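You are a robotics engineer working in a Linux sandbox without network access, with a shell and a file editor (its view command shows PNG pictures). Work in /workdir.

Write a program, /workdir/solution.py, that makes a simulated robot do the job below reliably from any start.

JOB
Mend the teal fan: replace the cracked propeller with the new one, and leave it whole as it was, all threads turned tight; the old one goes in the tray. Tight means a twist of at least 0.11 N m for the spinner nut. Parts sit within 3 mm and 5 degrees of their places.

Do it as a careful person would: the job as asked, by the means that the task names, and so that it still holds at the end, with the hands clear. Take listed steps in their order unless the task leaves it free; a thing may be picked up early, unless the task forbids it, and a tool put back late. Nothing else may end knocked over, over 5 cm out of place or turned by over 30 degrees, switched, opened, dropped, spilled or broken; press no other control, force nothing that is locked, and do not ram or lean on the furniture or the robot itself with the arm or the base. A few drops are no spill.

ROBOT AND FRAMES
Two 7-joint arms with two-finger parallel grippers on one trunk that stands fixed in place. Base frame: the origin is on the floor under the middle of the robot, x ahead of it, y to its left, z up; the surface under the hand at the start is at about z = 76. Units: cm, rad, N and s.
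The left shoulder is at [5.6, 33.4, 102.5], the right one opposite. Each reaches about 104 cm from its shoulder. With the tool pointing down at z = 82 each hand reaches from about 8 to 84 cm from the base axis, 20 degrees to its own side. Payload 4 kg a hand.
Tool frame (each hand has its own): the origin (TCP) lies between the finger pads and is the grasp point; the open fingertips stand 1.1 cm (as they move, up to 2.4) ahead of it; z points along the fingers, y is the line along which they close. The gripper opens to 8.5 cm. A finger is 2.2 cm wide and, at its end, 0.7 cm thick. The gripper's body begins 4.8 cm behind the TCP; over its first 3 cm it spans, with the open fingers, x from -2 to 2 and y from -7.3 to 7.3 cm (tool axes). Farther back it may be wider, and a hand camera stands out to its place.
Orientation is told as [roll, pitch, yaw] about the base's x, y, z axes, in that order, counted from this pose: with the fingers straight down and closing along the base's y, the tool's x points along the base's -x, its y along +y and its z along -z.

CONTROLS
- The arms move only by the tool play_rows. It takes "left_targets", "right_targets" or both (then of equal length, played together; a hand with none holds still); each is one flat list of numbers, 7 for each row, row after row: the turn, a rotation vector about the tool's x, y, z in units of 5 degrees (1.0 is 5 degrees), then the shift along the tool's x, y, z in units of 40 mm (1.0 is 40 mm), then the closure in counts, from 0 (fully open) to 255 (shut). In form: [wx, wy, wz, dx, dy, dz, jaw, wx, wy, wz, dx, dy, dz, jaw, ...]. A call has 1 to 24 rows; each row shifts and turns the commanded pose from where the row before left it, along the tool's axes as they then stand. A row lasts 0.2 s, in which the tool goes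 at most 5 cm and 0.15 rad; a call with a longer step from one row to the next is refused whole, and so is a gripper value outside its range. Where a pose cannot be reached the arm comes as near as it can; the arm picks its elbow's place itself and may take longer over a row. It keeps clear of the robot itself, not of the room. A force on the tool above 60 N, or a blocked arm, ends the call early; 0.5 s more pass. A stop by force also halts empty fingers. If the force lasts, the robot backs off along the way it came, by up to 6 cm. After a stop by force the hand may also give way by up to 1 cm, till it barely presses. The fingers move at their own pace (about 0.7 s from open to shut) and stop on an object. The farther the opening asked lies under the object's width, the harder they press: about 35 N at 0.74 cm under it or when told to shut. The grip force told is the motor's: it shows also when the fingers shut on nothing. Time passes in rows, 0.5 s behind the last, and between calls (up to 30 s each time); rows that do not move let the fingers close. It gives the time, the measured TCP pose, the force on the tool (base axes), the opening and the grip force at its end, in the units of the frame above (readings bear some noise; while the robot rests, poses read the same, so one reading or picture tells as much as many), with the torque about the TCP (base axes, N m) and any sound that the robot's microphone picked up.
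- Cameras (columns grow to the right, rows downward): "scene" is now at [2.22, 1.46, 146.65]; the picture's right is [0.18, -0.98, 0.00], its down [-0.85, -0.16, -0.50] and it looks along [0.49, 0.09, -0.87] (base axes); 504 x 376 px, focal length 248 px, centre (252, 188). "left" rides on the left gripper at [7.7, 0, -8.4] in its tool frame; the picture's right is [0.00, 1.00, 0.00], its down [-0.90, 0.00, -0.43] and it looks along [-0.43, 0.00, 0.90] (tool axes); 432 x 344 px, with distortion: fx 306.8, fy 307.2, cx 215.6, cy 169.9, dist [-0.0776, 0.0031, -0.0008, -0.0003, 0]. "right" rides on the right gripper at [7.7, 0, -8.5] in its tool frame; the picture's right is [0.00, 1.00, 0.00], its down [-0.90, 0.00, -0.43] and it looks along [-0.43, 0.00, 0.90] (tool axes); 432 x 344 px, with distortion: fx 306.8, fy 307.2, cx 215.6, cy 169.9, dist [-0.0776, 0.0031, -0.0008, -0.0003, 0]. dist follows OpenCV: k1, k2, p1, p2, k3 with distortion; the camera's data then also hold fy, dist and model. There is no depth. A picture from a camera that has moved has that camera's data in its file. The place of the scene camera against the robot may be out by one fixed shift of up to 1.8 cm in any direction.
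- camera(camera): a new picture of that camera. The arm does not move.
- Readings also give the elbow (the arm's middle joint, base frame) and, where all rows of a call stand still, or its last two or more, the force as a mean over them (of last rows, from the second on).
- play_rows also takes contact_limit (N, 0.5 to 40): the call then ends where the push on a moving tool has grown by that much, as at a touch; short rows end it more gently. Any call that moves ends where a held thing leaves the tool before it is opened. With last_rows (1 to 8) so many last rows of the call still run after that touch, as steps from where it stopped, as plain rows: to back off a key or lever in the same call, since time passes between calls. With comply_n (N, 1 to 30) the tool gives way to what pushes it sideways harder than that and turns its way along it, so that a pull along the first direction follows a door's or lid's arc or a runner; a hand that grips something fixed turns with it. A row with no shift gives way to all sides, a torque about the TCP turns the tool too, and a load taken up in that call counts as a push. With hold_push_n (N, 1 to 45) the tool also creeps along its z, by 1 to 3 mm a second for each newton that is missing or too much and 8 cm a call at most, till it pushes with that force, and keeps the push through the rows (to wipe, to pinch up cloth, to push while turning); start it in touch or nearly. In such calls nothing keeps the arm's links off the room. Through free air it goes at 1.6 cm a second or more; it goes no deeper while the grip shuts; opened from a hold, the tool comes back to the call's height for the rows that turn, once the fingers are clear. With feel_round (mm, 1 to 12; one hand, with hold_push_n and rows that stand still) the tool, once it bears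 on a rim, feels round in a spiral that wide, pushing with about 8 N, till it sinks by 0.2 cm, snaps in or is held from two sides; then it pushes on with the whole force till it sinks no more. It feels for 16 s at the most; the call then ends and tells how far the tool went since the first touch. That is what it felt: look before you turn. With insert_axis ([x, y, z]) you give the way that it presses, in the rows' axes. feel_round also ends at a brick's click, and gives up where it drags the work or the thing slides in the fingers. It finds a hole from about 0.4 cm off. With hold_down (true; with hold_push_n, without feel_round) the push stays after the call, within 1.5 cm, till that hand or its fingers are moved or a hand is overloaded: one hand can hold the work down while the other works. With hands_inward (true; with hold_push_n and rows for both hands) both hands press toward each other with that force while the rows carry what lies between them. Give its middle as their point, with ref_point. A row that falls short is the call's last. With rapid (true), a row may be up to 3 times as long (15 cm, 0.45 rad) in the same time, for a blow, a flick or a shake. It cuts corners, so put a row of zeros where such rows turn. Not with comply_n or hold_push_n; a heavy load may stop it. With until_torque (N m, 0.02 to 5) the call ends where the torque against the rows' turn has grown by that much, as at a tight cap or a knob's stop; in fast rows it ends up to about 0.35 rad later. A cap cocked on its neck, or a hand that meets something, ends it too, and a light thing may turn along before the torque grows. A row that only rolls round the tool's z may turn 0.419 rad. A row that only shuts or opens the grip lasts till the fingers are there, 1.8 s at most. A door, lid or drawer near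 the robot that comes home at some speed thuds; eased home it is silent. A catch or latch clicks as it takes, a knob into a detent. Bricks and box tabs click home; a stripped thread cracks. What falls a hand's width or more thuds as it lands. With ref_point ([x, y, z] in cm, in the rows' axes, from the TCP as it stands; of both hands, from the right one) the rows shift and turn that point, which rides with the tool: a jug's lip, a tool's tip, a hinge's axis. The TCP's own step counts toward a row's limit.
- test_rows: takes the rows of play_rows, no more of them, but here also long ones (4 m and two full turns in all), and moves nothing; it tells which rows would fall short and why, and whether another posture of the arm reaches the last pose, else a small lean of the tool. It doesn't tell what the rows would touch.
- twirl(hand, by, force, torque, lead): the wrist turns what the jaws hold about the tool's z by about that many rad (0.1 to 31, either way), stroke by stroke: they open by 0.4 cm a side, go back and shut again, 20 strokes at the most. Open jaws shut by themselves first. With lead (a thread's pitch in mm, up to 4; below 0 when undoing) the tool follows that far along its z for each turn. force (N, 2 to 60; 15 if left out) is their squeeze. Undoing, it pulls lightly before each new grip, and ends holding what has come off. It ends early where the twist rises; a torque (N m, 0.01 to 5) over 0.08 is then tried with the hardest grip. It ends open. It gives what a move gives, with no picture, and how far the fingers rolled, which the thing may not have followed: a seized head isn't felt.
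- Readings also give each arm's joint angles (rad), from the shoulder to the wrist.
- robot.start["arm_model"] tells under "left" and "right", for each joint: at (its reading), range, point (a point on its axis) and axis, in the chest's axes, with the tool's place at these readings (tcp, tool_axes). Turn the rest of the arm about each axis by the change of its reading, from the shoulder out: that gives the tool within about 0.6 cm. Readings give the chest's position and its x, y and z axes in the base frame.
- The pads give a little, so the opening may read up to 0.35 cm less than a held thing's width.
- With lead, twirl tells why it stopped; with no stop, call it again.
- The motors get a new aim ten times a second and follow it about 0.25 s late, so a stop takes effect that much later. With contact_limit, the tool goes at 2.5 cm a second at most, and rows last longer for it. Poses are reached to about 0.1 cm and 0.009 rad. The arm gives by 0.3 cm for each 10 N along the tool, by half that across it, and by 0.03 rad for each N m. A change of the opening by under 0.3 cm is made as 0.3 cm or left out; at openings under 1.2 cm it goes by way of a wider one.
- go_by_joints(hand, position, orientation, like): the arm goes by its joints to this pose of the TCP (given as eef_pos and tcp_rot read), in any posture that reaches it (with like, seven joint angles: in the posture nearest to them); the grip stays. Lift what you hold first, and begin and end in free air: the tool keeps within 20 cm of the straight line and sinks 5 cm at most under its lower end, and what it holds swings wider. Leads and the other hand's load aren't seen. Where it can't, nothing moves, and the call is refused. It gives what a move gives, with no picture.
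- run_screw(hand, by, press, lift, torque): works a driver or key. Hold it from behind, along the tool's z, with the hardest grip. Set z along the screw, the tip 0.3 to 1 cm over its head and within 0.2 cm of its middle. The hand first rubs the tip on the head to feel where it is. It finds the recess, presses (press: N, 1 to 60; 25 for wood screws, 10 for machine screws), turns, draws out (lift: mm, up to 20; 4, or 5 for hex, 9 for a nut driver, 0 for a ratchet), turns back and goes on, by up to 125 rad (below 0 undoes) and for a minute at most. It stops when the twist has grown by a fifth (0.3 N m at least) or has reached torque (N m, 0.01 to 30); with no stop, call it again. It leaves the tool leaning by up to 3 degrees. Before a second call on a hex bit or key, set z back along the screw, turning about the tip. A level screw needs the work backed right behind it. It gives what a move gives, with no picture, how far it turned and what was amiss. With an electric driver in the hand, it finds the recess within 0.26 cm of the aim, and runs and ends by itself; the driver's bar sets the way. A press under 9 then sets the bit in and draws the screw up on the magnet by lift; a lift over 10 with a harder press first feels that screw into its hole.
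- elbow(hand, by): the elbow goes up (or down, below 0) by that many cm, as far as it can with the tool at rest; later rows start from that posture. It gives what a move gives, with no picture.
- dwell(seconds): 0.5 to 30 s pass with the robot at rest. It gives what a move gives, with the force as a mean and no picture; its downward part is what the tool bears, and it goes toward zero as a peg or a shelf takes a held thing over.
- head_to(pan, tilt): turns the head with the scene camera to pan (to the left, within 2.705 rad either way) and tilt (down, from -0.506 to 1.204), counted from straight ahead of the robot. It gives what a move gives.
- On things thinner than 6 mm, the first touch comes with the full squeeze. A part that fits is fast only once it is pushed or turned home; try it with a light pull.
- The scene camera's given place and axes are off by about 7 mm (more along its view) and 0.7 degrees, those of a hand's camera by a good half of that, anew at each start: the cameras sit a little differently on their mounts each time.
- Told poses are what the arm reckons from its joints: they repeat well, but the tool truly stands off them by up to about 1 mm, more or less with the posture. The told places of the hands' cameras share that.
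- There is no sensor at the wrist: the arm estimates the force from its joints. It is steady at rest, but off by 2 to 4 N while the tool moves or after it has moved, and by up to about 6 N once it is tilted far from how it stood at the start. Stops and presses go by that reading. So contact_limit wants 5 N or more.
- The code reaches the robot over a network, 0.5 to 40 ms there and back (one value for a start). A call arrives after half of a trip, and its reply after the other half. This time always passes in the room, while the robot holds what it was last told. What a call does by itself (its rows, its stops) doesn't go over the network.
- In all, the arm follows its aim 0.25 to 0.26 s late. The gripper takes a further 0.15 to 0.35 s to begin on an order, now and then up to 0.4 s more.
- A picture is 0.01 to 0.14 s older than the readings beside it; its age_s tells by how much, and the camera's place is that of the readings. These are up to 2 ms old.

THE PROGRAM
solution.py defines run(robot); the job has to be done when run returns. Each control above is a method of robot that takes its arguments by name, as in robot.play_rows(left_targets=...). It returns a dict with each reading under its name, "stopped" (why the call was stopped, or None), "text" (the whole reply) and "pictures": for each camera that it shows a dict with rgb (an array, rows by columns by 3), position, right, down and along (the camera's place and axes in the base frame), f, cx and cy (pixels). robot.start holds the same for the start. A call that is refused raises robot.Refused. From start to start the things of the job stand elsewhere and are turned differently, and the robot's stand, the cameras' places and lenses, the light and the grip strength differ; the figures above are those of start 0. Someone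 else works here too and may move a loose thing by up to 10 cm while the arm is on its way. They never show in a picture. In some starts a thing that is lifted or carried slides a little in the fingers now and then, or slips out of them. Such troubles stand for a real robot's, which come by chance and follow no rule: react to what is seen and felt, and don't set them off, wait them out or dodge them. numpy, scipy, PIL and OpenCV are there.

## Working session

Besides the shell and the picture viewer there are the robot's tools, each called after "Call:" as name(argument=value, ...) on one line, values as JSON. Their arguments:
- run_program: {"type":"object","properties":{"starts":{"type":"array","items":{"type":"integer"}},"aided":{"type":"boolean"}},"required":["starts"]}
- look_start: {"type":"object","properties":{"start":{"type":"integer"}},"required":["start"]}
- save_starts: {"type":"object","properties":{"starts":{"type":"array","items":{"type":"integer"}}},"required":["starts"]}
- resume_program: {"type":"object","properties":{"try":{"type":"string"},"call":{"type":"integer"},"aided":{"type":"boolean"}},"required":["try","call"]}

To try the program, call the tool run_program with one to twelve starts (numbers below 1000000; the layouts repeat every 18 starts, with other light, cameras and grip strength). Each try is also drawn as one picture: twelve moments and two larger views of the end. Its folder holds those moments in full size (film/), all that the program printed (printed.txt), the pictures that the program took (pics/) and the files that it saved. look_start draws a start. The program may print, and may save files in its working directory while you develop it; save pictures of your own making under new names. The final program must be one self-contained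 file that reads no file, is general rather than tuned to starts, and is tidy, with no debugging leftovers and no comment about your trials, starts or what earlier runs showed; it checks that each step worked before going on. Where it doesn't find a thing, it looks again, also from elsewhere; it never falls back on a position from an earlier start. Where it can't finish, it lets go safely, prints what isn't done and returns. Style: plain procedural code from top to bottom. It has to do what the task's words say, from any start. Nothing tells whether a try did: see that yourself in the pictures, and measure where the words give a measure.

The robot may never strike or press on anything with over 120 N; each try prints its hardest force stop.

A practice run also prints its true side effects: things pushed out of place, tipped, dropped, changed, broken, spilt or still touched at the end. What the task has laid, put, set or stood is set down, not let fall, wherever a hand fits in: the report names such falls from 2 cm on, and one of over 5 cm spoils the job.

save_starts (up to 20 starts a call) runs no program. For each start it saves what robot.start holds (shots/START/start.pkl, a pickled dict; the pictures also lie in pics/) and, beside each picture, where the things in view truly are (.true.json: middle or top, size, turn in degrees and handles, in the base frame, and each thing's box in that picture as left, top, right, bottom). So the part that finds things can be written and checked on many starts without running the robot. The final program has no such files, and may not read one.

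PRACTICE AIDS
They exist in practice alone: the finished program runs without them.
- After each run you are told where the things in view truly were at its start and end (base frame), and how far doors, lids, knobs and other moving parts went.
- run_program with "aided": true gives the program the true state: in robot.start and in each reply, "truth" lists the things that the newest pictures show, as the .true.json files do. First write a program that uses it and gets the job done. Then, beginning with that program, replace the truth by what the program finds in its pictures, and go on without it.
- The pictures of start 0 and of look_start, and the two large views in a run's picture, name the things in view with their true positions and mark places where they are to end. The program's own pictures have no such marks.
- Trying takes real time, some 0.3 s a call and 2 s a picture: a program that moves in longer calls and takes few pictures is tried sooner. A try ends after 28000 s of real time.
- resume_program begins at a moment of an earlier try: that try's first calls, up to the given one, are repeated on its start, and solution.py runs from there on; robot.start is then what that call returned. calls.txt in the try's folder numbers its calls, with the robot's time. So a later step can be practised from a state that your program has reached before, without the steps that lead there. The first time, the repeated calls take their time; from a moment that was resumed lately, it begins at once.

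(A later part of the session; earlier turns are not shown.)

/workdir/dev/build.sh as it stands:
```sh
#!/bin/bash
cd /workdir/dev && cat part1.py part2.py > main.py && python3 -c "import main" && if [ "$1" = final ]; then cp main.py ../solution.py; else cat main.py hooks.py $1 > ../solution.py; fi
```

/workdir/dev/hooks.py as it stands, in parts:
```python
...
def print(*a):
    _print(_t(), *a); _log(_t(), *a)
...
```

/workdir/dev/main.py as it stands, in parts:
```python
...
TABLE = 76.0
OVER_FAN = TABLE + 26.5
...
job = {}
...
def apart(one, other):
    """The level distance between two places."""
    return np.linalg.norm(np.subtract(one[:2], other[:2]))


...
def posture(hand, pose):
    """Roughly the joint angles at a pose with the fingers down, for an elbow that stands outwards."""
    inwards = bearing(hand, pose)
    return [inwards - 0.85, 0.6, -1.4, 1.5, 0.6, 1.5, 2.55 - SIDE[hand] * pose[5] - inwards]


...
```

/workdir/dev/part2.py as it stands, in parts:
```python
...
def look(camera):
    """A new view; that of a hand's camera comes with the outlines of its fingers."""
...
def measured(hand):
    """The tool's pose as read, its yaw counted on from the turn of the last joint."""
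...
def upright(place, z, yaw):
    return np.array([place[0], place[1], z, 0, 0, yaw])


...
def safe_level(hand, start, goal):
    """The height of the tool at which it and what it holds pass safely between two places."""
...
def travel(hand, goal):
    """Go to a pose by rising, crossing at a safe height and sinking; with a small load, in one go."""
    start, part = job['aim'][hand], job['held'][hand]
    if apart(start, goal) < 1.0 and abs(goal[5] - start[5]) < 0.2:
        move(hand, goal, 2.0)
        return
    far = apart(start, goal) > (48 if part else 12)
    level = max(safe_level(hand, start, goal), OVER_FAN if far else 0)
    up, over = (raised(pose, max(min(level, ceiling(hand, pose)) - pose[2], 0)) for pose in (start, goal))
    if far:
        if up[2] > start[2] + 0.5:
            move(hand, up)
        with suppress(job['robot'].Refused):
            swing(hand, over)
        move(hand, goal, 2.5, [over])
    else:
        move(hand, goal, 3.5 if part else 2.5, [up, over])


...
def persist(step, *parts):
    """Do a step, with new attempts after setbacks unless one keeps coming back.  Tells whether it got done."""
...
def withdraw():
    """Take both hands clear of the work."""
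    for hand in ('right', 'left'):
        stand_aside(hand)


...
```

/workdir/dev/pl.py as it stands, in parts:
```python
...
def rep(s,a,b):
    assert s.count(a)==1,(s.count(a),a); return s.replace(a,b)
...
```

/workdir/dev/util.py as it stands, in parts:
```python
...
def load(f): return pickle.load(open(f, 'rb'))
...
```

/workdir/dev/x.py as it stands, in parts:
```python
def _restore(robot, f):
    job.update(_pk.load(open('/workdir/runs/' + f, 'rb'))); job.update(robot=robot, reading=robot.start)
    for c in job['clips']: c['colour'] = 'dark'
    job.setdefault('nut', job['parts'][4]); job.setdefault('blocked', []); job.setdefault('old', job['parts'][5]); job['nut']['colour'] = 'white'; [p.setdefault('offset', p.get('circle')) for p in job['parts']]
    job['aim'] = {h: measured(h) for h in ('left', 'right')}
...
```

```bash
cd /workdir/dev; sed -n 334,520p part2.py
```

```text
            best = min(best, (abs(yaw - wanted) + 3 * max(-room, 0), yaw))
    return best[1]


# ---------------------------------------------------------------- finding things

def glance(pan):
    order('head_to', pan=float(pan), tilt=1.0)
    order('dwell', seconds=0.5)
    return look('scene')


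def glances():
    """Pictures from the head: first as it stands, then turned to several sides."""
    yield look('scene')
    for pan in (0.0, -0.6, 0.6):
        yield glance(pan)


def sight_fan():
    """The rough pose of the closed fan: a teal knob in the middle of two wire rings."""
    for view in glances():
        refuted = []
        for _ in range(6):
            knob = match([view], 'teal', disc(2.7), AHEAD, FAN_Z + 4.6, 50, 0.4, not_at=refuted)[0]
            if fit([view], DOME_RINGS, upright(knob, FAN_Z, 0), [0.4, 0.4, 0.8, 0, 0, 0])[1] > 0.28:
                return upright(knob, FAN_Z, 0)
            refuted.append((*knob[:2], 4.5))
    raise Setback("the fan isn't to be seen")


def sight(name, colour, shape, z, period):
    """The rough pose of a large coloured thing, from the head."""
    for view in glances():
        pose, score = match([view], colour, shape, AHEAD, z, 85, 0.5, np.arange(12) * period / 12)
        if score > 0.4:
            return pose
    raise Setback(f"the {name} isn't to be seen")


def calibrate(hand):
    """Look at the closed fan from several sides, for the camera's mount and the fan's pose."""
    side = SIDE[hand]
    for _ in range(3):
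        view = hover(hand, job['fan'], OVER_FAN + 7.5, side * 0.5)
        rough = scan([view], DOME_RING, job['fan'], 14, 0.25, 2.0)
        pose, score = fit([view], DOME_RING, rough, [0.2, 0.2, 0.4, 0, 0, 0])
        if score < 0.4:
            raise Setback("the dome isn't where it was seen from afar")
        moved, job['fan'] = apart(pose, job['fan']), upright(pose, FAN_Z, job['fan'][5])
        if moved < 5:
            break
    fan = job['fan']
    pictures = [view['picture']]
    for shift, rise, yaw in (((0, 0), 0.5, 1.5), ((0, 0), 7.5, 2.5), ((0, 0), 0.5, 3.5), ((0, 0), 7.5, 4.3),
                             ((2, 6 * side), 5.5, 3.1)):
        pictures.append(hover(hand, fan[:2] + shift, OVER_FAN + rise, side * yaw)['picture'])
    mount, fan, disagreement = mount_error(pictures, fan)
    if disagreement > 0.15:
        raise Setback(f"the {hand} camera's pictures of the fan disagree")
    job['mount'][hand] = mount
    views = [make_view(picture, mount) for picture in pictures]
    job['fan'] = fit_guard(views, DOME, np.vstack([EYELETS, CLIPS_ON]), fan, [0.03, 0.03, 0, 0, 0])[0]


def measure_fan(hand):
    """Measure the fan's pose anew from two sides, following it if it has been moved."""
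    closed = job['dome']['on'] == 'fan'
    ring, wires, lugs = (DOME_RING, DOME, np.vstack([EYELETS, CLIPS_ON])) if closed else (CAGE_RIM, CAGE, BRACKETS)
    for rise, turn in ((4, 1.2), (4, 0.8), (9, 1.2), (4, 1.0)):
        yaws = sorted(MID_YAW[hand] + np.array([-turn, turn]), key=lambda yaw: abs(yaw - job['aim'][hand][5]))
        views = [hover(hand, job['fan'], OVER_FAN + rise, yaw) for yaw in yaws]
        pose = scan(views, ring, job['fan'], 1.0, 0.1, 1.0)
        if support(views, ring, pose)[0] < 0.3:
            pose = scan(views, ring, job['fan'], 14, 0.25, 2.0)
            pose = scan(views, ring, pose, 0.5, 0.1, 1.0)
        pose, score = fit_guard(views, wires, lugs, pose, [0.06, 0.06, 0, 0, 0])
        if score > 0.25:
            moved, job['fan'] = apart(pose, job['fan']), pose
            if moved < 2:
                return views
    raise Setback("the fan isn't where it was")


def place_on_fan(part, height='home'):
    """The pose that a part has on the fan."""
    fan = job['fan']
    place = fan[:2] + part['offset'] * heading(fan[5] + part['turn'])
    return upright(place, TABLE + KINDS[part['kind']][height], fan[5] + part['turn'])


def survey_table():
    """Map the bare wood on the right of the fan, along the table's front, where parts can be set down."""
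    fan, wood = job['fan'], 0
    for shift in (24, 50):
        view = hover('right', (42, fan[1] - shift), OVER_FAN + 8, -np.pi / 2)
        shows, places = colour_map(view, 'wood', (40, fan[1] - 50), TABLE, 55, 0.5)
        wood = np.maximum(wood, shows)
    bare = cv2.medianBlur(np.uint8(wood > 0.5), 7)
    job['room'] = 0.5 * cv2.distanceTransform(np.pad(bare, 1), cv2.DIST_L2, 5)[1:-1, 1:-1]
    job['places'] = places[..., :2]
    job['back'] = places[np.argmax(bare.sum(1) > 40), 0, 0] + FREE_DEPTH
    job['room'][places[..., 0] > job['back'] - 7] = 0


def berth(part):
    """How far from the fan's axis a part must stand for the hand to come straight down on it and lift it."""
    return max(21, 14.5 + KINDS[part['kind']]['radius'])


def free_place(part, from_fan=0):
    """A place on the table with room for the part and the fingers, handy to the fan."""
    places, radius = job['places'], KINDS[part['kind']]['radius']

    def distance(pose):
        return np.linalg.norm(places - pose[:2], axis=-1)

    room = np.minimum(job['room'], distance(job['fan']) - 16.5)
    for other in job['parts']:
        taken = other['pose'] if other['on'] == 'table' else other.get('parking')
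        if other is not part and taken is not None:
            room = np.minimum(room, distance(taken) - KINDS[other['kind']]['radius'])
    if radius > 5:
        merit = np.minimum(room - radius, 1.5) + 0.04 * distance(job['fan'])
    else:
        merit = np.minimum(room - radius, 4.2) - 0.06 * distance(place_on_fan(part))
    merit -= np.maximum(max(berth(part) + 1.5, from_fan) - distance(job['fan']), 0)
    for place in job['blocked']:
        merit -= 2 * (distance(place) < 4)
    reach = distance(SHOULDER['right'])
    merit[(reach < 30) | (reach > (58 if radius > 5 else 62))] = -np.inf
    best = np.unravel_index(merit.argmax(), merit.shape)
    if room[best] < (0.8 * radius if radius > 5 else 3.5):
        raise Setback(f"there is no room on the table for the {part['name']}")
    return places[best]


def search_places(part):
    """Poses round which to look for a loose part: on the fan if it was lost there, then all over the bench."""
    last, fan = part['pose'], job['fan']
    on_fan = [upright(fan[:2] + side, TABLE + KINDS[part['kind']]['lands'], last[5]) for side in ((0, -1), (0, 1))]
    places = [last[:2] + (x, y) for x in (0, 15, -15) for y in (0, 20, -20, 40, -40)]
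    places = [place for place in places if apart(place, fan) > 18]
    places += [fan[:2] + 17 * heading(turn) for turn in np.arange(6) * np.pi / 3]
    places = [upright(place, TABLE, last[5]) for place in sorted(places, key=lambda place: apart(place, last))]
    yield from [on_fan[0], *places[:5], on_fan[1], *places[5:]] if apart(last, fan) < 16 else places
    if part['kind'] == 'hub':
        yield upright(sight(part['name'], part['colour'], BLADES, TABLE + 1.2, THIRD), TABLE, last[5])


def within_reach(hand, place):
    over_table = job['back'] - FREE_DEPTH < place[0] < job['back']
    return over_table and ceiling(hand, place) > OVER_FAN - 3 and apart(place, SHOULDER[hand]) > 22


def locate(part):
    """The rough pose of a loose part, wherever it lies and however, from two sides."""
    hand, small, refuted = part['hand'], part['kind'] in LIES, []
    for place in search_places(part):
        if not within_reach(hand, place):
            continue
        on_fan = place[2] > TABLE + 8
        view = hover(hand, place, OVER_FAN + 8 * on_fan, towards_fan(hand, place, 0.8))
        for rough in likely_poses(view, part, place, 14 if on_fan else 22, [] if on_fan else refuted):
            if not within_reach(hand, rough):
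                continue
            yaw = towards_fan(hand, rough, 0.8)
            views = [hover(hand, rough, OVER_FAN + 4 * on_fan, yaw + turn) for turn in (-0.8, 0.8)]
            rises = np.arange(-3 if on_fan else 0, 4.6 if on_fan or small else 14, 0.3)
            sightings = [patch_of(views, part, raised(rough, rise), 3 if small else 7) for rise in rises]
            pose, score = max(sightings, key=lambda seen: seen[1])
            if score > 0.55:
                return pose if pose[2] > TABLE + 1.3 else upright(pose, TABLE, pose[5])
            if not on_fan:
                refuted.append(rough)
    raise Setback(f"the {part['name']} isn't to be found")


def find_tray(colour):
    """Measure the tray's pose anew, following it if it has been moved."""
    for _ in range(3):
        view = hover('left', job['tray'][:2] - (0, 7), OVER_FAN + 4, np.pi / 2)
        pose, score = match([view], colour, TRAY, job['tray'], TABLE + 3.4, 14, 0.25, np.arange(30) * np.pi / 60)
        if score < 0.55:
            pose = sight('tray', colour, TRAY, TABLE + 3, np.pi / 2)
        moved, job['tray'] = apart(pose, job['tray']), pose
        if score >= 0.55 and moved < 4:
```

```bash
cd /workdir/dev; sed -n 520,695p part2.py; cat pl.py; cat x11.py; cat restore.py; cat hooks.py; cat x10.py
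```

```text
        if score >= 0.55 and moved < 4:
            return
    raise Setback("the tray isn't where it was")


# ---------------------------------------------------------------- handling parts

def held_pose(hand):
    """The pose of the held part, going by the hand."""
    part, tool = job['held'][hand], measured(hand)
    turn = tool_axes(tool) @ part['turn_in_hand']
    yaw, pitch, roll = Rotation.from_matrix(turn).as_euler('zyx')
    return np.array([*(tool[:3] + tool_axes(tool) @ part['place_in_hand']), roll, pitch, yaw])


def note_hold(hand, part, pose):
    """Note that the hand holds the part, and how, given the part's present pose."""
    tool = measured(hand)
    part['place_in_hand'] = tool_axes(tool).T @ (pose - tool)[:3]
    part['turn_in_hand'] = tool_axes(tool).T @ Rotation.from_euler('zyx', pose[:2:-1]).as_matrix()
    part['on'], part['grip width'], job['held'][hand] = 'hand', job['reading'][hand + '_width'], part


def tool_for(hand, pose, yaw):
    """The tool's pose, near the given yaw, that brings the held part upright to a pose."""
    part = job['held'][hand]
    axes = Rotation.from_euler('z', pose[5]).as_matrix() @ part['turn_in_hand'].T
    angles = Rotation.from_matrix(axes @ FINGERS_DOWN).as_euler('xyz')
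    period = {'dome': 2 * np.pi, 'hub': THIRD}.get(part['kind'])
    turn = nearest(angles[2], yaw, period) - angles[2] if period else yaw - angles[2]
    axes = Rotation.from_euler('z', turn).as_matrix() @ axes
    return np.r_[pose[:3] - axes @ part['place_in_hand'], angles + [0, 0, turn]]


def look_in_hand(hand, carried=True):
    """See how the held part lies in the fingers; gives the picture and whether the hold is still good."""
    part, view, expected = job['held'][hand], look(hand), held_pose(hand)
    kind = KINDS[part['kind']]
    if part['kind'] == 'dome':
        pose = fit([view], DOME_RING, expected, [0.2, 0.2, 0.3, 0.02, 0.02, 0], (2.5, 1.5, 1.0))[0]
        pose, score = fit_guard([view], DOME, EYELETS, pose, [0.04, 0.04, 0.04, 0.005, 0.005])
        good = max(np.linalg.norm((pose - expected)[:3]), POST_CIRCLE * abs(pose[5] - expected[5])) < 1.0
    else:
        pose = facing(view, expected)
        if carried:
            poses = np.array([raised(pose, -sunk) for sunk in (0, *np.arange(0.25, 1.3, 0.05))])
            pose = poses[support([view], kind['outline'], poses, 1.0).argmax()]
        pose = scan([view], kind['outline'], pose, 0.8, 0.05, 1.0)
        pose, score = fit([view], kind['outline'], pose, [0.03, 0.03, 0, 0, 0, 0], (1.0, 0.7))
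        pose[5] = expected[5]
        good = apart(pose, expected) < 0.2 and measured(hand)[2] - pose[2] < kind['grip'] + 0.9
    if score < 0.8 * kind['plain']:
        return view, False
    note_hold(hand, part, pose)
    return view, good


def reach_for(hand, part, yaw):
    """Bring the open fingers down round a part, watching that it stays where it is."""
    kind = KINDS[part['kind']]
    set_jaw(hand, kind['gape'])
    for _ in range(4):
        pose = part['pose']
        rise = 4.5 if kind['radius'] < 5 or part['on'] == 'fan' else 10
        view = hover(hand, pose, pose[2] + kind['grip'] + rise, yaw)
        seen = pin_down(view, part, pose) if part['on'] == 'fan' else spot(view, part, pose, 8)
        if seen is None or part['on'] != 'fan' and apart(seen, job['fan']) < berth(part):
            return False
        part['pose'] = seen
        if apart(seen, pose) < 0.8:
            break
    grasp = upright(part['pose'], part['pose'][2] + kind['grip'], yaw)
    move(hand, raised(grasp, 4.0), 2.0)
    if feel(hand, grasp[2] - job['aim'][hand][2], 9, 0.45):
        may_lie_high = part['on'] != 'fan' and (part is job['old'] or part is job['dome'])
        if not may_lie_high or job['aim'][hand][2] > grasp[2] + 1.0:
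            raise Setback(f"the fingers met something on their way down to the {part['name']}")
        move(hand, raised(job['aim'][hand], 0.3), 0.3)
    return True


def grip(hand, part):
    """Shut the fingers on a part, and check by their opening that they have it."""
    kind = KINDS[part['kind']]
    width = set_jaw(hand, 0)
    if abs(width - kind['width']) > 0.3:
        set_jaw(hand, kind['gape'])
        raise Setback(f"the fingers didn't close on the {part['name']}")
    note_hold(hand, part, part['pose'])
    look_in_hand(hand, carried=False)


def pick_up(hand, part):
    """Take a part from the table."""
    wanted = nearest(part['pose'][5] + np.pi, -np.pi) if part['kind'] == 'dome' else part['yaw']
    yaw = clear_yaw(hand, part['pose'], wanted, THIRD if part['kind'] == 'dome' else np.pi / 8)
    try:
        if not reach_for(hand, part, yaw):
            raise Setback(f"the {part['name']} isn't where it was")
        grip(hand, part)
    except Setback:
        part['on'] = 'lost'
        raise


def open_and_rise(hand):
    """Open the fingers a little if they are shut, and draw the hand straight up."""
    if job['jaw'][hand] == 255:
        set_jaw(hand, job['reading'][hand + '_width'] + 2.4)
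    move(hand, raised(job['aim'][hand], 5), 1.5)


def let_go(hand, on):
    """Let the held part go, noting what it is now on."""
    part = job['held'][hand]
    part['pose'], part['on'], job['held'][hand] = held_pose(hand) * [1, 1, 1, 0, 0, 1], on, None
    open_and_rise(hand)


def lower_to(hand, place, z, yaw, margin=3.0):
    """Carry the held part to a place and lower it till it meets something."""
    goal = tool_for(hand, upright(place, z, held_pose(hand)[5] + yaw - measured(hand)[5]), yaw)
    travel(hand, raised(goal, 1.5 + margin))
    if not feel(hand, -margin, 8, 0.5):
        feel(hand, -2.6, 6)


def set_down(hand, place, z, on):
    """Stand the held part on a level surface, let go, and check that it stands there."""
    part = job['held'][hand]
    lower_to(hand, place, z, clear_yaw(hand, place, part['yaw'], np.pi / 8))
    if held_pose(hand)[2] > z + 1.2 and len(job['blocked']) < 4:
        job['blocked'].append(place)
        raise Setback(f"the {part['name']} met something before it stood")
    let_go(hand, on)
    part['pose'][2] = z
    view = look(hand)
    pose = pin_down(view, part, part['pose'])
    if pose is None or part['kind'] in LIES and lie_of([view], part, pose)[0] != 'upright':
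        part['on'] = 'lost'
        raise Setback(f"the {part['name']} doesn't stand where it was set down")
    part['pose'] = pose


def park(part):
    """Set the part in the right hand down on a free place, minding where the new propeller lies by now."""
    new, place = job['new'], free_place(part)
    if new['on'] == 'table':
        view = hover('right', place, OVER_FAN, clear_yaw('right', place, part['yaw'], np.pi / 8))
        seen = spot(view, new, new['pose'], 11)
        if seen is not None and apart(seen, new['pose']) > 2:
            new['pose'] = seen
            place = free_place(part)
    part['parking'] = place
    set_down('right', place, TABLE, 'table')


def fetch(part, yaws, beside):
    """Take a part however it lies and lay it on a roomy place; beside the fan, reach in under the cage."""
    hand, kind, pose, fan = part['hand'], KINDS[part['kind']], part['pose'], job['fan']
    height = pose[2] + kind['grip'] - 0.1
    outside = fan + (pose - fan) * berth(part) / apart(pose, fan) if beside else pose
    set_jaw(hand, kind['gape'] - 0.6 * (part['kind'] == 'nut'))
    for yaw, clearance in zip(yaws, (18.3, 19.5, 19.5)):
        lean = np.clip((clearance - apart(pose, fan)) / (FAN_Z - height), 0, 0.65) if beside else 0
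        grasp = np.r_[pose[:2] - 1.5 * np.tan(lean) * heading(yaw), height, 0, -lean, yaw]
        near = grasp - np.r_[4.5 * tool_axes(grasp)[:, 2], 0, 0, 0]
        entry = upright(outside, near[2], yaw)
        travel(hand, entry)
        if creep(hand, near, 6) and creep(hand, grasp, 6):
            if part['kind'] not in LIES and feel(hand, -1.5, 6):
                move(hand, raised(job['aim'][hand], 0.4), 0.3)
            if set_jaw(hand, 0) > 0.6 * kind['width']:
                break
        set_jaw(hand, kind['gape'])
        creep(hand, near, 6)
import re
def rep(s,a,b):
    assert s.count(a)==1,(s.count(a),a); return s.replace(a,b)
def fn(s,name,new):
    a=s.index('def %s('%name); b=re.search(r'\n\n\n',s[a:]); b=a+b.start()+1 if b else len(s)
    return s[:a]+new.strip('\n')+'\n'+s[b:]
def drop(s,name):
    a=s.index('def %s('%name); b=a+re.search(r'\n\n\n',s[a:]).end()
    return s[:a]+s[b:]
def run(robot):
    import glob
    left = measured_ = robot.start['left_width'] < 1
    d, call = ('038_start92', 296) if left else ('038_start93', 132)
    n = max(k for k in (int(f.split('_')[-1][:-6]) for f in glob.glob(f'/workdir/runs/{d}/job_*.state')) if k < call)
    _restore(robot, f'{d}/job_{n}.state'); hand = 'left' if left else 'right'
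    c = job['old'] if left else job['dome']; c['on'] = 'lost'; c['pose'] = upright(measured(hand), TABLE, c['pose'][5]); job['jaw'][hand] = 255.
    print('RESULT', persist(scrap if left else take_off, c)); look('scene'); print(_tt(c, c['pose']))
    if not left: persist(find, job['new']); print(persist(lambda p: pick_up('right', p), job['new'])); recover()
    withdraw()

def _restore(robot, f):
    job.update(_pk.load(open('/workdir/runs/' + f, 'rb'))); job.update(robot=robot, reading=robot.start)
    for c in job['clips']: c['colour'] = 'dark'
    job.setdefault('nut', job['parts'][4]); job.setdefault('blocked', []); job.setdefault('old', job['parts'][5]); job['nut']['colour'] = 'white'; [p.setdefault('offset', p.get('circle')) for p in job['parts']]
    job['aim'] = {h: measured(h) for h in ('left', 'right')}
def _tr(part, near):
    name = _NAMES.get(part['kind'], part['name'])
    L = [t for t in _dev['truth'] or [] if t['name'] == name and 'centre' in t]
    return min(L, key=lambda t: apart(t['centre'], near)) if L else None


# ======== development hooks
import pickle as _pk, sys as _sys, time as _time
np.set_printoptions(precision=2, suppress=True, linewidth=220)
_dev = dict(n=0, truth=None, calls=0, last='')
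_NAMES = {'clip': 'push-on clip', 'nut': 'spinner nut', 'dome': 'wire dome'}
def _log(*a):
    with open('log.txt', 'a') as f: _print(*a, file=f)
import builtins as _b
_print = _b.print
def print(*a):
    _print(_t(), *a); _log(_t(), *a)
def _t(): return f"[{job['reading']['t']:.0f}s #{_dev['calls']}]"
def _true(part, near):
    name = _NAMES.get(part['kind'], part['name'])
    L = [t for t in _dev['truth'] or [] if t['name'] == name and 'centre' in t]
    if not L: return None
    t = min(L, key=lambda t: apart(t['centre'], near)); c = np.array(t['centre'][:2]); a = np.radians(t['yaw'])
    if part['kind'] == 'dome': a += np.pi / 2; c = c - 0.97 * heading(a)
    if part['kind'] == 'hub': c = c - level_turn(a) @ [0.97, 0.05]
    return np.array([*c, t['foot_top_z'][0], t['tilt'], 0, a])
def _err(part, pose):
    t = _true(part, pose)
    if t is None: return f'pose {pose[:3]} (no truth)'
    yaw = np.degrees(nearest(pose[5] - t[5], 0, THIRD)) if part['kind'] in ('dome', 'hub') else 0
    return f'pose {pose[:3]} err {(pose - t)[:3]} yawerr {yaw:.1f} tilt {t[3]:.0f}'
def _fan():
    L = [t for t in _dev['truth'] or [] if t['name'] == 'teal fan']
    if not L: return f"fan {job['fan']}"
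    a = np.radians(L[0]['yaw'] + 90); c = np.array(L[0]['centre'][:2]) - 0.97 * heading(a)
    return f"fan {job['fan'][:2]} {np.degrees(job['fan'][5]):.2f} err {job['fan'][:2] - c} {np.degrees(job['fan'][5] - a):.1f} tilt {L[0]['tilt']}"
_order = order
def order(control, **k):
    r = _order(control, **k); _dev['calls'] += 1
    if r.get('truth'): _dev['truth'] = r['truth']
    keys = ('t:', 'left_', 'right_', 'chest', 'head pan', 'right joints', 'left joints', 'stops so')
    extra = [l[:170] for l in r['text'].split('\n') if l and not l.startswith(keys)] if control != 'camera' else []
    if extra:
        h = k.get('hand') or ('left' if 'left_targets' in k else 'right')
        txt = ' | '.join(extra).replace('the force on the tool changed by as much as was asked; the commanded pose now lies on the row\'s line, as far along as the tool got', 'touch')
        _log('   ', _t(), control, h, r.get(h + '_eef_pos'), r.get(h + '_tcp_rot'), 'w', r.get(h + '_width'), 'F', r.get(h + '_wrist_force'), txt, 'STOP=' + str(r['stopped'])[:40] if control == 'twirl' else '')
    return r
_look = look
def look(camera):
    v = _look(camera); _dev['n'] += 1
    f = _sys._getframe(1); tag = f.f_code.co_name
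    if tag in ('hover', 'glance', 'glances'): tag = f.f_back.f_code.co_name
    if tag.startswith('<'): tag = 'measure_fan'
    _dev['last'] = f"{_dev['n']:03d}_{camera}_{tag}"
    _pk.dump({'pic': v['picture'], 'mount': job['mount'][camera], 'fingers': v.get('fingers'), 'r': {k: x for k, x in job['reading'].items() if k not in ('pictures', 'truth', 'arm_model')}, 'truth': _dev['truth'], 'fan': job['fan'], 'call': _dev['calls']}, open(_dev['last'] + '.pkl', 'wb'))
    return v
_fit = fit
def fit(*a, **k):
    p, s = _fit(*a, **k); _dev['score'] = round(float(s), 2); return p, s
def _wrap(name, after):
    f = globals()[name]
    def g(*a, **k):
        try: out = f(*a, **k)
        except Setback:
            _log('   ', _t(), name, 'RAISED', _dev['last'], 'score', _dev.get('score')); raise
        _log('   ', _t(), name, after(out, *a)); return out
    globals()[name] = g
_wrap('pin_down', lambda o, v, p, g: f"{p['name']} {_dev['last']} score {_dev['score']} " + ('NONE ' + _err(p, g) if o is None else _err(p, o)))
_wrap('look_in_hand', lambda o, h: f"{_dev['last']} score {_dev['score']} good {o[1]} in hand {job['held'][h]['place_in_hand']} " + _err(job['held'][h], held_pose(h)))
_wrap('calibrate', lambda o, h: f"{h} {job['mount'][h][:3]} {np.degrees(job['mount'][h][3:])} score {_dev['score']} " + _fan())
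_wrap('measure_fan', lambda o, h: f"{h} {_dev['last']} score {_dev['score']} " + _fan())
_wrap('free_place', lambda o, p, *a: f"{p['name']} {o}")
_wrap('find_tray', lambda o, c: f"{job['tray']} true {[t['centre'] for t in _dev['truth'] or [] if t['name'] == 'tray' and 'centre' in t]}")
_wrap('lower_onto', lambda o, p, g: f"{p['name']} off {(held_pose('right') - g)[:3]}")
_wrap('find_post', lambda o, v, p: f"{o} from model {o - p[:2]} score {_dev['score']}")
_wrap('sits_right', lambda o, p, v: f"{o} {p['name']} score {_dev['score']} off {(p['pose'] - place_on_fan(p))[:3]} " + _err(p, p['pose']))
_persist = persist
def persist(step, *parts):
    _log(_t(), 'STEP', step.__name__, [p['name'] for p in parts])
    _pk.dump({k: v for k, v in job.items() if k not in ('robot', 'reading')}, open(f"job_{_dev['calls']}.state", 'wb'))
    return _persist(step, *parts)
def _tt(part, pose):
    name = _NAMES.get(part['kind'], part['name'])
    L = [t for t in _dev['truth'] or [] if t['name'] == name and 'centre' in t]
    t = min(L, key=lambda t: apart(t['centre'], pose)) if L else None
    return f"true {t['centre']} tilt {t['tilt']}" if t else 'no truth'
_patch_of = patch_of
def patch_of(views, part, *a):
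    p, s = _patch_of(views, part, *a)
    if len(views) == 2: _dev['tri'] = max(_dev.get('tri', 0) if _dev.get('trin') == _dev['n'] else 0, round(float(s), 2)); _dev['trin'] = _dev['n']
    return p, s
_wrap('locate', lambda o, p: f"{p['name']} {_dev['last']} {o[:3]} tri {_dev.get('tri')} " + _tt(p, o))
_wrap('look_closely', lambda o, p, g: f"{p['name']} {_dev['last']} {o} " + _tt(p, o[0]))
_wrap('fetch', lambda o, p, *y: f"{p['name']} {p['pose'][:3]}")
_wrap('tip_over', lambda o, p: '')

_rng = None
_travel = travel
def travel(hand, goal):
    global _rng
    if _rng is None: _rng = np.random.default_rng(int(np.asarray(job['robot'].start['pictures']['scene']['rgb']).sum()))
    start, part = job['aim'][hand], job['held'][hand]
    chance = {'clip': 0.2, 'nut': 0.5, 'hub': 0.6, 'dome': 0.3}
    if part and apart(start, goal) > 10 and not part.get('dropped') and _rng.random() < chance[part['kind']]:
        f = _rng.uniform(0.05, 0.95); at = start + (goal - start) * f; r = apart(at, job['fan'])
        if part['kind'] != 'dome' or not 2 < r < 23:
            part['dropped'] = True
            level = safe_level(hand, start, goal); d = (goal - start)[:2] / apart(start, goal)
            a = upright(at[:2] - 4 * d, min(level, ceiling(hand, at)), start[5] + (goal[5] - start[5]) * f)
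            _travel(hand, a)
            v = tool_axes(job['aim'][hand]).T @ [*d, 0] * 3.5 / 4; j = 255 * (1 - (KINDS[part['kind']]['width'] + 2) / 8.55)
            order('play_rows', **{hand + '_targets': [0,0,0,*v,j] * 2 + [0,0,0,0,0,0,j] * 4})
            job['aim'][hand] = measured(hand); move_ = job['held'][hand]; job['held'][hand] = None
            move(hand, raised(job['aim'][hand], min(3, ceiling(hand, job['aim'][hand]) - job['aim'][hand][2] - 1))); job['held'][hand] = part
            set_jaw(hand, 0); look('scene')
            L = [t for t in _dev['truth'] or [] if t['name'] == _NAMES.get(part['kind'], part['name'])]
            print('FORCED', part['name'], f'r {r:.0f}', [(np.round(np.array(t['centre']) - [*job['fan'][:2], TABLE], 1).tolist(), t['tilt']) for t in L])
            check_hold(hand)
    _travel(hand, goal)
_locate = locate
def locate(part):
    if part.get('misses', 0) >= 2: raise Setback('dev: given up')
    try: return _locate(part)
    except Setback as e:
        if 'to be found' in str(e): part['misses'] = part.get('misses', 0) + 1
        raise
```

```bash
cd /workdir/runs/041_start102; ls | grep state | tail -5; grep -n "#5[2-9][0-9]\]\|#6[0-2][0-9]\]" log.txt | cut -c1-330 | head -70
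```

```text
job_599.state
job_600.state
job_607.state
job_75.state
job_93.state
155:    [1524s #520] pin_down left clip 121_right_reach_for score 0.74 pose [ 31.91 -57.05  76.  ] err [ 0.01 -0.05  0.  ] yawerr 0.0 tilt 0
156:    [1530s #524] look_in_hand 122_right_look_in_hand score 0.63 good True in hand [ 0.09 -0.03  2.79] pose [ 31.85 -57.04  76.  ] err [-0.05 -0.04  0.  ] yawerr 0.0 tilt 1
157:    [1535s #526] play_rows right [32.81, -39.12, 101.49] [-0.003, 0.002, -1.136] w 3.84 F [0.8, 1.4, 1.4] heard: thud 
158:[1537s #529] FORCED left clip r 26 [([12.5, 2.2, 17.3], 0), ([-5.4, -25.8, 0.9], 82), ([-4.3, -12.0, 17.3], 0)]
159:[1537s #529] Setback: the left clip has slipped out of the fingers
160:    [1554s #537] locate left clip 126_right_locate [ 36.8  -44.19  76.  ] tri 0.66 true [37.1, -44.3, 76.9] tilt 82
161:    [1566s #542] look_closely left clip 128_right_look_closely (array([ 37.09, -44.07,  76.  ,   0.  ,   0.  ,   4.96]), 'on its side') true [37.1, -44.3, 76.9] tilt 82
162:    [1586s #550] free_place left clip [ 58.   -50.05]
163:    [1597s #553] play_rows right [57.98, -49.93, 78.58] [-0.01, -0.002, -1.875] w 1.89 F [0.8, 0.1, 1.9] stopped in row 15 (right hand): touch 
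164:    [1600s #555] fetch left clip [ 57.98 -49.96  75.93]
165:    [1602s #557] play_rows right [57.89, -50.34, 82.84] [-0.002, 0.286, -1.873] w 4.23 F [-2.1, 2.2, 2.1] right hand out of reach, approached as far as the arm can: row 4 (row 4: joint 1 at its end (1 is at the shoulder); short by 0.3 cm and 0.105 rad) 
166:    [1602s #557] tip_over RAISED 128_right_look_closely score 0.45
167:[1602s #557] Setback: the right hand fell short of [ 58. -51.  82.]
168:    [1604s #558] play_rows right [57.89, -50.27, 86.71] [0.002, 0.284, -1.874] w 4.23 F [0.6, 2.2, 1.5] right hand out of reach, approached as far as the arm can: row 4 (row 4: joint 1 at its end (1 is at the shoulder); short by 1.2 cm and 0.0 rad) 
169:[1604s #558] Setback: the right hand fell short of [ 58. -50.  88.]
170:    [1605s #559] play_rows right [57.9, -49.99, 89.82] [-0.002, 0.279, -1.868] w 4.23 F [-0.3, 1.0, 0.9] right hand out of reach, approached as far as the arm can: row 3 (row 3: joint 1 at its end (1 is at the shoulder); short by 0.7 cm and 0.017 rad) 
171:[1605s #559] Setback: the right hand fell short of [ 58. -50.  92.]
172:    [1606s #560] play_rows right [57.86, -49.9, 92.28] [-0.002, 0.279, -1.868] w 4.23 F [-0.1, 0.8, 1.4] right hand out of reach, approached as far as the arm can: row 3 (row 3: joint 1 at its end (1 is at the shoulder); short by 1.3 cm and 0.0 rad) 
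173:[1606s #560] Setback: the right hand fell short of [ 58. -50.  95.]
174:    [1607s #561] play_rows right [57.92, -49.73, 93.72] [0.007, 0.277, -1.855] w 4.23 F [1.2, 1.8, -0.4] right hand out of reach, approached as far as the arm can: row 2 (row 2: joint 1 at its end (1 is at the shoulder); short by 1.1 cm and 0.0 rad) 
175:[1607s #561] Setback: the right hand fell short of [ 58. -50.  97.]
176:    [1608s #562] play_rows right [57.83, -49.51, 96.18] [0.009, 0.267, -1.857] w 4.23 F [-0.4, 3.0, 0.5] right hand out of reach, approached as far as the arm can: row 3 (row 3: joint 1, 6 at its end (1 is at the shoulder); short by 1.3 cm and 0.0 rad) 
177:[1608s #562] Setback: the right hand fell short of [ 58. -50.  99.]
178:    [1609s #563] play_rows right [57.73, -49.31, 98.65] [0.01, 0.267, -1.857] w 4.23 F [1.1, 2.0, 0.4] right hand out of reach, approached as far as the arm can: row 3 (row 3: joint 1, 6 at its end (1 is at the shoulder); short by 1.3 cm and 0.0 rad) 
179:[1609s #563] Setback: the right hand fell short of [ 58. -50. 101.]
180:    [1610s #564] play_rows right [57.63, -49.14, 101.18] [0.017, 0.263, -1.855] w 4.23 F [0.0, 0.4, -0.4] right hand out of reach, approached as far as the arm can: row 3 (row 3: joint 1, 6 at its end (1 is at the shoulder); short by 1.3 cm and 0.0 rad) 
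181:[1610s #564] Setback: the right hand fell short of [ 58. -49. 104.]
182:    [1624s #572] locate left clip 131_right_locate [ 57.88 -50.06  76.  ] tri 0.67 true [57.9, -50.1, 76.9] tilt 82
183:    [1633s #575] play_rows right [57.95, -50.02, 89.04] [-0.009, -0.005, -0.886] w 4.23 F [-0.5, 3.2, 2.7] right hand out of reach, approached as far as the arm can: row 14 (row 14: joint 1, 7 at its end (1 is at the shoulder); short by 0.1 cm and 0.07 rad) 
184:    [1633s #575] look_closely RAISED 132_right_look_closely score 0.45
185:[1633s #575] Setback: the right hand fell short of [ 58. -50.  84.]
186:    [1650s #584] locate left clip 135_right_locate [ 57.88 -50.06  76.  ] tri 0.63 true [57.9, -50.1, 76.9] tilt 82
187:    [1658s #587] play_rows right [57.81, -49.93, 89.09] [-0.005, -0.002, -0.883] w 4.23 F [-1.7, 2.0, 1.6] right hand out of reach, approached as far as the arm can: row 13 (row 13: joint 1, 7 at its end (1 is at the shoulder); short by 0.1 cm and 0.07 rad) 
188:    [1658s #587] look_closely RAISED 136_right_look_closely score 0.45
189:[1658s #587] Setback: the right hand fell short of [ 58. -50.  84.]
190:    [1676s #596] locate left clip 139_right_locate [ 57.88 -50.06  76.  ] tri 0.65 true [57.9, -50.1, 76.9] tilt 82
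191:    [1684s #599] play_rows right [57.84, -49.9, 89.09] [0.0, -0.002, -0.887] w 4.23 F [0.8, 0.2, 1.4] right hand out of reach, approached as far as the arm can: row 14 (row 14: joint 1, 7 at its end (1 is at the shoulder); short by 0.2 cm and 0.07 rad) 
192:    [1684s #599] look_closely RAISED 140_right_look_closely score 0.45
193:[1684s #599] Setback: the right hand fell short of [ 58. -50.  84.]
194:[1684s #599] STEP recover []
195:[1686s #600] STEP inspect []
196:    [1702s #607] measure_fan right 142_right_measure_fan score 0.69 fan [ 42.45 -18.52] 10.55 err [0.01 0.05] 0.6 tilt 0
197:    [1702s #607] sits_right True dome score 0.8 off [ 0.   -0.    0.03] pose [ 42.45 -18.52  91.81] err [ 0.01 -0.05  0.11] yawerr 0.6 tilt 0
198:[1702s #607] STEP withdraw []
199:[1715s #611] Not done: click on the left clip
```

```bash
cd /workdir/runs/041_start102; sed -n '548,575p' calls.txt | cut -c1-250; python3 - <<'E'
import pickle,glob
for f in sorted(glob.glob('*.pkl'))[-14:]:
    d=pickle.load(open(f,'rb')); r=d['r']; print(f,d['call'],r['right_eef_pos'],r['right_tcp_rot'],r['right_joint angles'])
E
```

```text
548 1581.9 s play_rows
549 1585.2 s play_rows
550 1586.3 s play_rows
551 1591.0 s play_rows
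552 1593.5 s play_rows
553 1597.0 s play_rows
554 1598.3 s play_rows
555 1600.0 s play_rows
556 1600.7 s play_rows
557 1602.5 s play_rows
558 1603.8 s play_rows
559 1604.9 s play_rows
560 1606.0 s play_rows
561 1606.9 s play_rows
562 1608.0 s play_rows
563 1609.2 s play_rows
564 1610.3 s play_rows
565 1611.0 s play_rows
566 1616.3 s play_rows
567 1617.0 s play_rows
568 1617.0 s camera
569 1620.2 s play_rows
570 1620.2 s camera
571 1624.5 s play_rows
572 1624.5 s camera
573 1629.5 s play_rows
574 1629.5 s camera
575 1632.9 s play_rows
129_right_locate.pkl 568 [57.97, -49.99, 102.51] [0.004, 0.0, 2.026] [-2.951, -0.988, -1.545, 1.075, -1.051, 1.857, -0.147]
130_right_locate.pkl 570 [57.89, -50.04, 102.52] [0.0, 0.002, 1.227] [-2.95, -0.976, -1.562, 1.082, -1.035, 1.843, -0.946]
131_right_locate.pkl 572 [57.9, -50.06, 102.51] [-0.002, 0.0, 2.829] [-2.974, -0.864, -1.808, 1.082, -0.845, 1.717, 0.571]
132_right_look_closely.pkl 574 [57.89, -50.09, 83.92] [0.0, -0.002, -2.019] [-3.011, -0.949, -2.173, 1.405, -0.799, 1.204, 2.047]
133_right_locate.pkl 580 [57.88, -50.01, 102.59] [-0.004, -0.001, 2.032] [-2.953, -0.955, -1.606, 1.08, -1.004, 1.822, -0.155]
134_right_locate.pkl 582 [57.98, -50.13, 102.6] [-0.005, -0.001, 1.232] [-2.953, -0.974, -1.564, 1.08, -1.038, 1.841, -0.941]
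135_right_locate.pkl 584 [58.05, -50.09, 102.57] [-0.003, 0.0, 2.827] [-2.979, -0.867, -1.808, 1.073, -0.85, 1.724, 0.565]
136_right_look_closely.pkl 586 [57.82, -50.11, 84.01] [0.003, 0.002, -2.012] [-3.016, -0.941, -2.183, 1.412, -0.792, 1.194, 2.054]
137_right_locate.pkl 592 [57.91, -49.92, 102.35] [0.0, 0.002, 2.026] [-2.946, -0.962, -1.593, 1.087, -1.011, 1.82, -0.157]
138_right_locate.pkl 594 [57.81, -50.09, 102.44] [0.0, -0.002, 1.224] [-2.951, -0.976, -1.562, 1.086, -1.037, 1.843, -0.944]
139_right_locate.pkl 596 [57.83, -50.12, 102.43] [0.002, -0.003, 2.822] [-2.976, -0.867, -1.808, 1.08, -0.845, 1.721, 0.564]
140_right_look_closely.pkl 598 [57.88, -50.03, 83.96] [-0.002, 0.0, -2.016] [-3.011, -0.948, -2.173, 1.405, -0.799, 1.206, 2.053]
141_right_measure_fan.pkl 604 [42.46, -18.54, 106.51] [-0.002, -0.005, -1.199] [-0.489, 0.539, -1.408, 1.541, 0.536, 1.518, 1.014]
142_right_measure_fan.pkl 607 [42.44, -18.51, 106.51] [0.002, -0.005, 2.677] [-0.202, 0.286, -0.766, 1.546, 0.195, 1.395, -1.042]
```

```bash
cd /workdir/runs; python3 - <<'E'
import pickle,glob,sys,numpy as np
sys.path.insert(0,'/workdir/dev')
import main as m
np.set_printoptions(precision=2,suppress=True,linewidth=200)
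for d in sorted(glob.glob('041_*')+glob.glob('038_*')):
    out=[]
    for f in sorted(glob.glob(d+'/*.pkl')):
        D=pickle.load(open(f,'rb')); r=D['r']
        h='left' if '_left_' in f.split('/')[-1] else 'right'
        p=np.r_[r[h+'_eef_pos'],r[h+'_tcp_rot']]
        q=r[h+'_joint angles']
        out.append((q[0]-m.posture(h,p)[0],q[0],q[1],D['call']))
    o=np.array(out)
    print(d,len(o),'dq1 pct',np.percentile(o[:,0],[0,5,50,95,100]),'q1 range',o[:,1].min(),o[:,1].max(),'n>1',(abs(o[:,0])>1).sum())
d='041_start102'
for f in sorted(glob.glob(d+'/*.pkl'))[108:130]:
    D=pickle.load(open(f,'rb')); r=D['r']; print(f[13:],D['call'],r['right_eef_pos'],r['right_tcp_rot'][2],r['right_joint angles'])
E
grep -c "at its end" 03[45]_*/calls.txt 2>/dev/null | head -3; ls 034_start65
```

```text
038_start89 83 dq1 pct [-0.55 -0.23  0.33  0.8   0.86] q1 range -1.991 0.953 n>1 0
038_start90 158 dq1 pct [-0.34 -0.12  0.26  0.69  0.98] q1 range -1.452 0.977 n>1 0
038_start91 127 dq1 pct [-0.33 -0.09  0.27  1.04  1.41] q1 range -1.794 0.995 n>1 7
038_start92 81 dq1 pct [-0.36 -0.26  0.31  0.84  1.04] q1 range -1.585 0.892 n>1 1
038_start93 102 dq1 pct [-0.33 -0.22  0.15  0.76  0.92] q1 range -1.873 1.028 n>1 0
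038_start94 139 dq1 pct [-0.31 -0.07  0.36  0.78  1.07] q1 range -1.412 0.777 n>1 1
038_start95 129 dq1 pct [-0.17  0.02  0.39  0.8   1.04] q1 range -1.306 0.881 n>1 2
038_start96 122 dq1 pct [-1.79 -0.8   0.12  0.77  1.1 ] q1 range -2.669 1.059 n>1 9
041_start100 131 dq1 pct [-1.6  -0.25  0.1   0.74  3.07] q1 range -1.834 1.923 n>1 9
041_start101 166 dq1 pct [-0.53 -0.19  0.22  0.67  2.04] q1 range -1.567 1.66 n>1 3
041_start102 142 dq1 pct [-1.86 -1.79  0.26  0.89  1.32] q1 range -3.016 0.998 n>1 21
041_start103 111 dq1 pct [-0.18 -0.03  0.3   0.85  1.09] q1 range -1.597 0.843 n>1 2
041_start104 149 dq1 pct [-0.28 -0.13  0.28  0.9   1.29] q1 range -1.414 0.984 n>1 6
041_start97 159 dq1 pct [-1.   -0.44  0.02  0.75  0.88] q1 range -1.85 1.121 n>1 0
041_start98 109 dq1 pct [-0.29 -0.12  0.28  0.72  1.04] q1 range -1.405 0.958 n>1 2
041_start99 154 dq1 pct [-0.4  -0.08  0.24  0.83  1.  ] q1 range -1.515 0.909 n>1 1
109_right_measure_fan.pkl 467 [42.45, -18.54, 106.5] -1.201 [-0.494, 0.546, -1.419, 1.539, 0.536, 1.52, 1.012]
110_right_measure_fan.pkl 470 [42.48, -18.5, 106.5] 2.684 [-0.211, 0.283, -0.771, 1.552, 0.195, 1.386, -1.033]
111_right_reach_for.pkl 474 [57.23, -35.36, 83.22] -1.775 [-0.583, 0.965, -1.018, 1.548, 0.883, 1.14, 0.733]
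112_right_look_in_hand.pkl 478 [57.15, -35.4, 78.75] -1.775 [-0.569, 1.031, -0.977, 1.581, 0.955, 1.063, 0.686]
113_right_look_in_hand.pkl 480 [54.96, -16.15, 98.41] -2.955 [-0.11, 0.684, -0.836, 1.3, 0.497, 1.37, -0.52]
114_right_measure_fan.pkl 489 [42.49, -18.55, 106.53] 2.677 [-0.48, 0.518, -1.367, 1.536, 0.506, 1.508, -1.361]
115_right_measure_fan.pkl 492 [42.46, -18.56, 106.49] -1.201 [-0.456, 0.845, -1.812, 1.546, 0.838, 1.768, 0.684]
116_right_reach_for.pkl 497 [30.08, -51.0, 83.19] -1.917 [-1.415, 0.651, -1.1, 2.253, 0.89, 0.777, 0.92]
117_right_look_in_hand.pkl 501 [30.11, -51.1, 78.83] -1.915 [-1.314, 0.737, -0.953, 2.293, 1.072, 0.675, 0.771]
118_right_look_in_hand.pkl 503 [38.26, -30.6, 98.41] -1.916 [-0.941, 0.351, -1.293, 1.927, 0.372, 1.143, 0.73]
119_right_measure_fan.pkl 512 [42.43, -18.58, 106.5] -1.203 [-0.499, 0.541, -1.417, 1.545, 0.534, 1.515, 1.012]
120_right_measure_fan.pkl 515 [42.42, -18.58, 106.54] 2.689 [-0.215, 0.281, -0.775, 1.553, 0.195, 1.388, -1.028]
121_right_reach_for.pkl 520 [31.84, -56.97, 83.29] -1.251 [-1.492, 0.757, -1.115, 2.091, 0.908, 0.897, 1.73]
122_right_look_in_hand.pkl 524 [31.91, -57.12, 78.79] -1.26 [-1.414, 0.827, -0.99, 2.128, 1.037, 0.796, 1.625]
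123_scene_travel.pkl 529 [32.85, -39.14, 104.55] -1.136 [-1.712, 0.312, -1.798, 1.892, 0.312, 1.339, 1.833]
124_right_locate.pkl 533 [32.82, -39.13, 102.57] 1.525 [-2.274, 0.052, -2.039, 1.953, 0.052, 1.21, -1.401]
125_right_locate.pkl 535 [36.97, -44.17, 102.63] 0.606 [-2.548, -0.204, -1.958, 1.817, -0.197, 1.251, -1.89]
126_right_locate.pkl 537 [36.93, -44.2, 102.63] 2.197 [-2.651, -0.166, -2.101, 1.82, -0.152, 1.239, -0.351]
127_right_look_closely.pkl 539 [36.85, -44.28, 84.09] -2.8 [-2.873, -0.538, -2.21, 2.166, -0.648, 0.744, 1.438]
128_right_look_closely.pkl 542 [36.81, -44.14, 84.03] -2.0 [-2.883, -0.529, -2.227, 2.169, -0.641, 0.733, 2.231]
129_right_locate.pkl 568 [57.97, -49.99, 102.51] 2.026 [-2.951, -0.988, -1.545, 1.075, -1.051, 1.857, -0.147]
130_right_locate.pkl 570 [57.89, -50.04, 102.52] 1.227 [-2.95, -0.976, -1.562, 1.082, -1.035, 1.843, -0.946]
034_start65/calls.txt:0
034_start66/calls.txt:0
034_start67/calls.txt:0
calls.txt
film
film.png
pics
printed.txt
solution.py
```

```bash
cd /workdir/dev && python3 - <<'E'
from pl import *
s=open('part2.py').read()
s=rep(s,'''    far = apart(start, goal) > (48 if part else 12)
    level = max(safe_level(hand, start, goal), OVER_FAN if far else 0)
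''','''    wound_up = not part and abs(job['reading'][hand + '_joint angles'][0]) > 2.2
    far = wound_up or apart(start, goal) > (48 if part else 12)
    level = max(safe_level(hand, start, goal), OVER_FAN + 8 * wound_up if far else 0)
''')
open('part2.py','w').write(s)
E
cat > x12.py <<'E'
def run(robot):
    _restore(robot, '041_start102/job_508.state' if __import__('os').path.exists('/workdir/runs/041_start102/job_508.state') else _latest())
    c = job['clips'][2]; c['on'] = 'lost'; c['pose'] = upright(measured('right'), TABLE, c['pose'][5]); job['jaw']['right'] = 255.
    print('RESULT', persist(click_on, c)); persist(inspect); withdraw(); look('scene')
def _latest():
    import glob
    n = max(k for k in (int(f.split('_')[-1][:-6]) for f in glob.glob('/workdir/runs/041_start102/job_*.state')) if k < 529)
    return f'041_start102/job_{n}.state'
E
ls ../runs/041_start102/*.state | tr '\n' ' '; cat restore.py x12.py > x.py; ./build.sh x.py
```

```text
../runs/041_start102/job_0.state ../runs/041_start102/job_115.state ../runs/041_start102/job_137.state ../runs/041_start102/job_263.state ../runs/041_start102/job_340.state ../runs/041_start102/job_367.state ../runs/041_start102/job_405.state ../runs/041_start102/job_433.state ../runs/041_start102/job_485.state ../runs/041_start102/job_508.state ../runs/041_start102/job_57.state ../runs/041_start102/job_599.state ../runs/041_start102/job_600.state ../runs/041_start102/job_607.state ../runs/041_start102/job_75.state ../runs/041_start102/job_93.state 
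```

Call:
resume_program(try="041_start102", call=529, aided=true)

```text
start 102: the program ran to its end; ended at 1914 s after 172 calls; force stops 0; side effects: none; picture: runs/042_start102/film.png
truly, at the start (base frame, cm): teal fan middle [43.4, -18.4, 84.8], turned -80.0 degrees; new propeller middle [45.5, -48.7, 77.5], turned 44.0 degrees; wire dome middle [43.4, -18.4, 94.5], turned -80.0 degrees; push-on clip middle [55.0, -16.3, 93.3], turned -80.0 degrees; push-on clip middle [34.3, -8.9, 93.3], turned -80.0 degrees; push-on clip middle [38.2, -30.5, 93.3], turned -80.0 degrees; cracked propeller middle [42.7, -19.5, 90.7], turned -80.0 degrees; tray top [37.4, 9.8, 76.4], turned -94.0 degrees; teal fan leaflet middle [76.9, -5.6, 89.3], turned -90.0 degrees; test block lid middle [57.2, 20.0, 79.0], turned to -0.0 degrees (shut 0.0, open 100.0); quick-connect test block middle [58.0, 20.0, 78.1], turned -90.0 degrees; tray middle [37.4, 9.8, 77.7], turned -94.0 degrees
truly, at the end (base frame, cm): teal fan middle [43.4, -18.4, 84.8], turned -80.0 degrees; new propeller middle [43.2, -18.0, 90.7], turned 38.0 degrees; wire dome middle [43.5, -18.3, 94.5], turned -79.0 degrees; push-on clip middle [55.0, -16.3, 93.3], turned -65.0 degrees; push-on clip middle [34.2, -8.9, 93.3], turned 96.0 degrees; push-on clip middle [38.2, -30.5, 93.3], turned -78.0 degrees; cracked propeller middle [37.0, 8.9, 77.9], turned -131.0 degrees; tray top [37.4, 9.8, 76.4], turned -94.0 degrees; meter test key middle [55.8, 55.0, 79.8], slid to -0.0 (shut 0.0, open 0.2); new white capacitor middle [53.1, 43.7, 76.9], turned -70.0 degrees; new black capacitor middle [60.3, 46.9, 76.9], turned -20.0 degrees; capacitor meter middle [63.0, 55.0, 78.3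], turned -90.0 degrees; red motor lead middle [75.5, -54.7, 83.2]; test block lid middle [57.2, 20.0, 79.0], turned to -0.0 degrees (shut 0.0, open 100.0); quick-connect test block middle [58.0, 20.0, 78.1], turned -90.0 degrees; taped splice middle [71.4, -65.7, 76.5], turned -90.0 degrees
truly, parts that move: test block lid turns from 0 (shut) to 100 (open) degrees: -0 at the start, -0 to -0 on the way, -0 at the end; meter test key slides from 0 (shut) to 2 (open) mm: -0 at the start, -0 to -0 on the way, -0 at the end; fan head turns from 0 (shut) to 35 (open) degrees: 0.1 at the start, 0.1 to 0.1 on the way, 0.1 at the end; fan rotor turns from 0 (shut) to 360 (open) degrees: -0 at the start, -0 to -0 on the way, -0 at the end
[1684s #66] Setback: the left clip has slipped out of the fingers
[1890s #160] RESULT True
```

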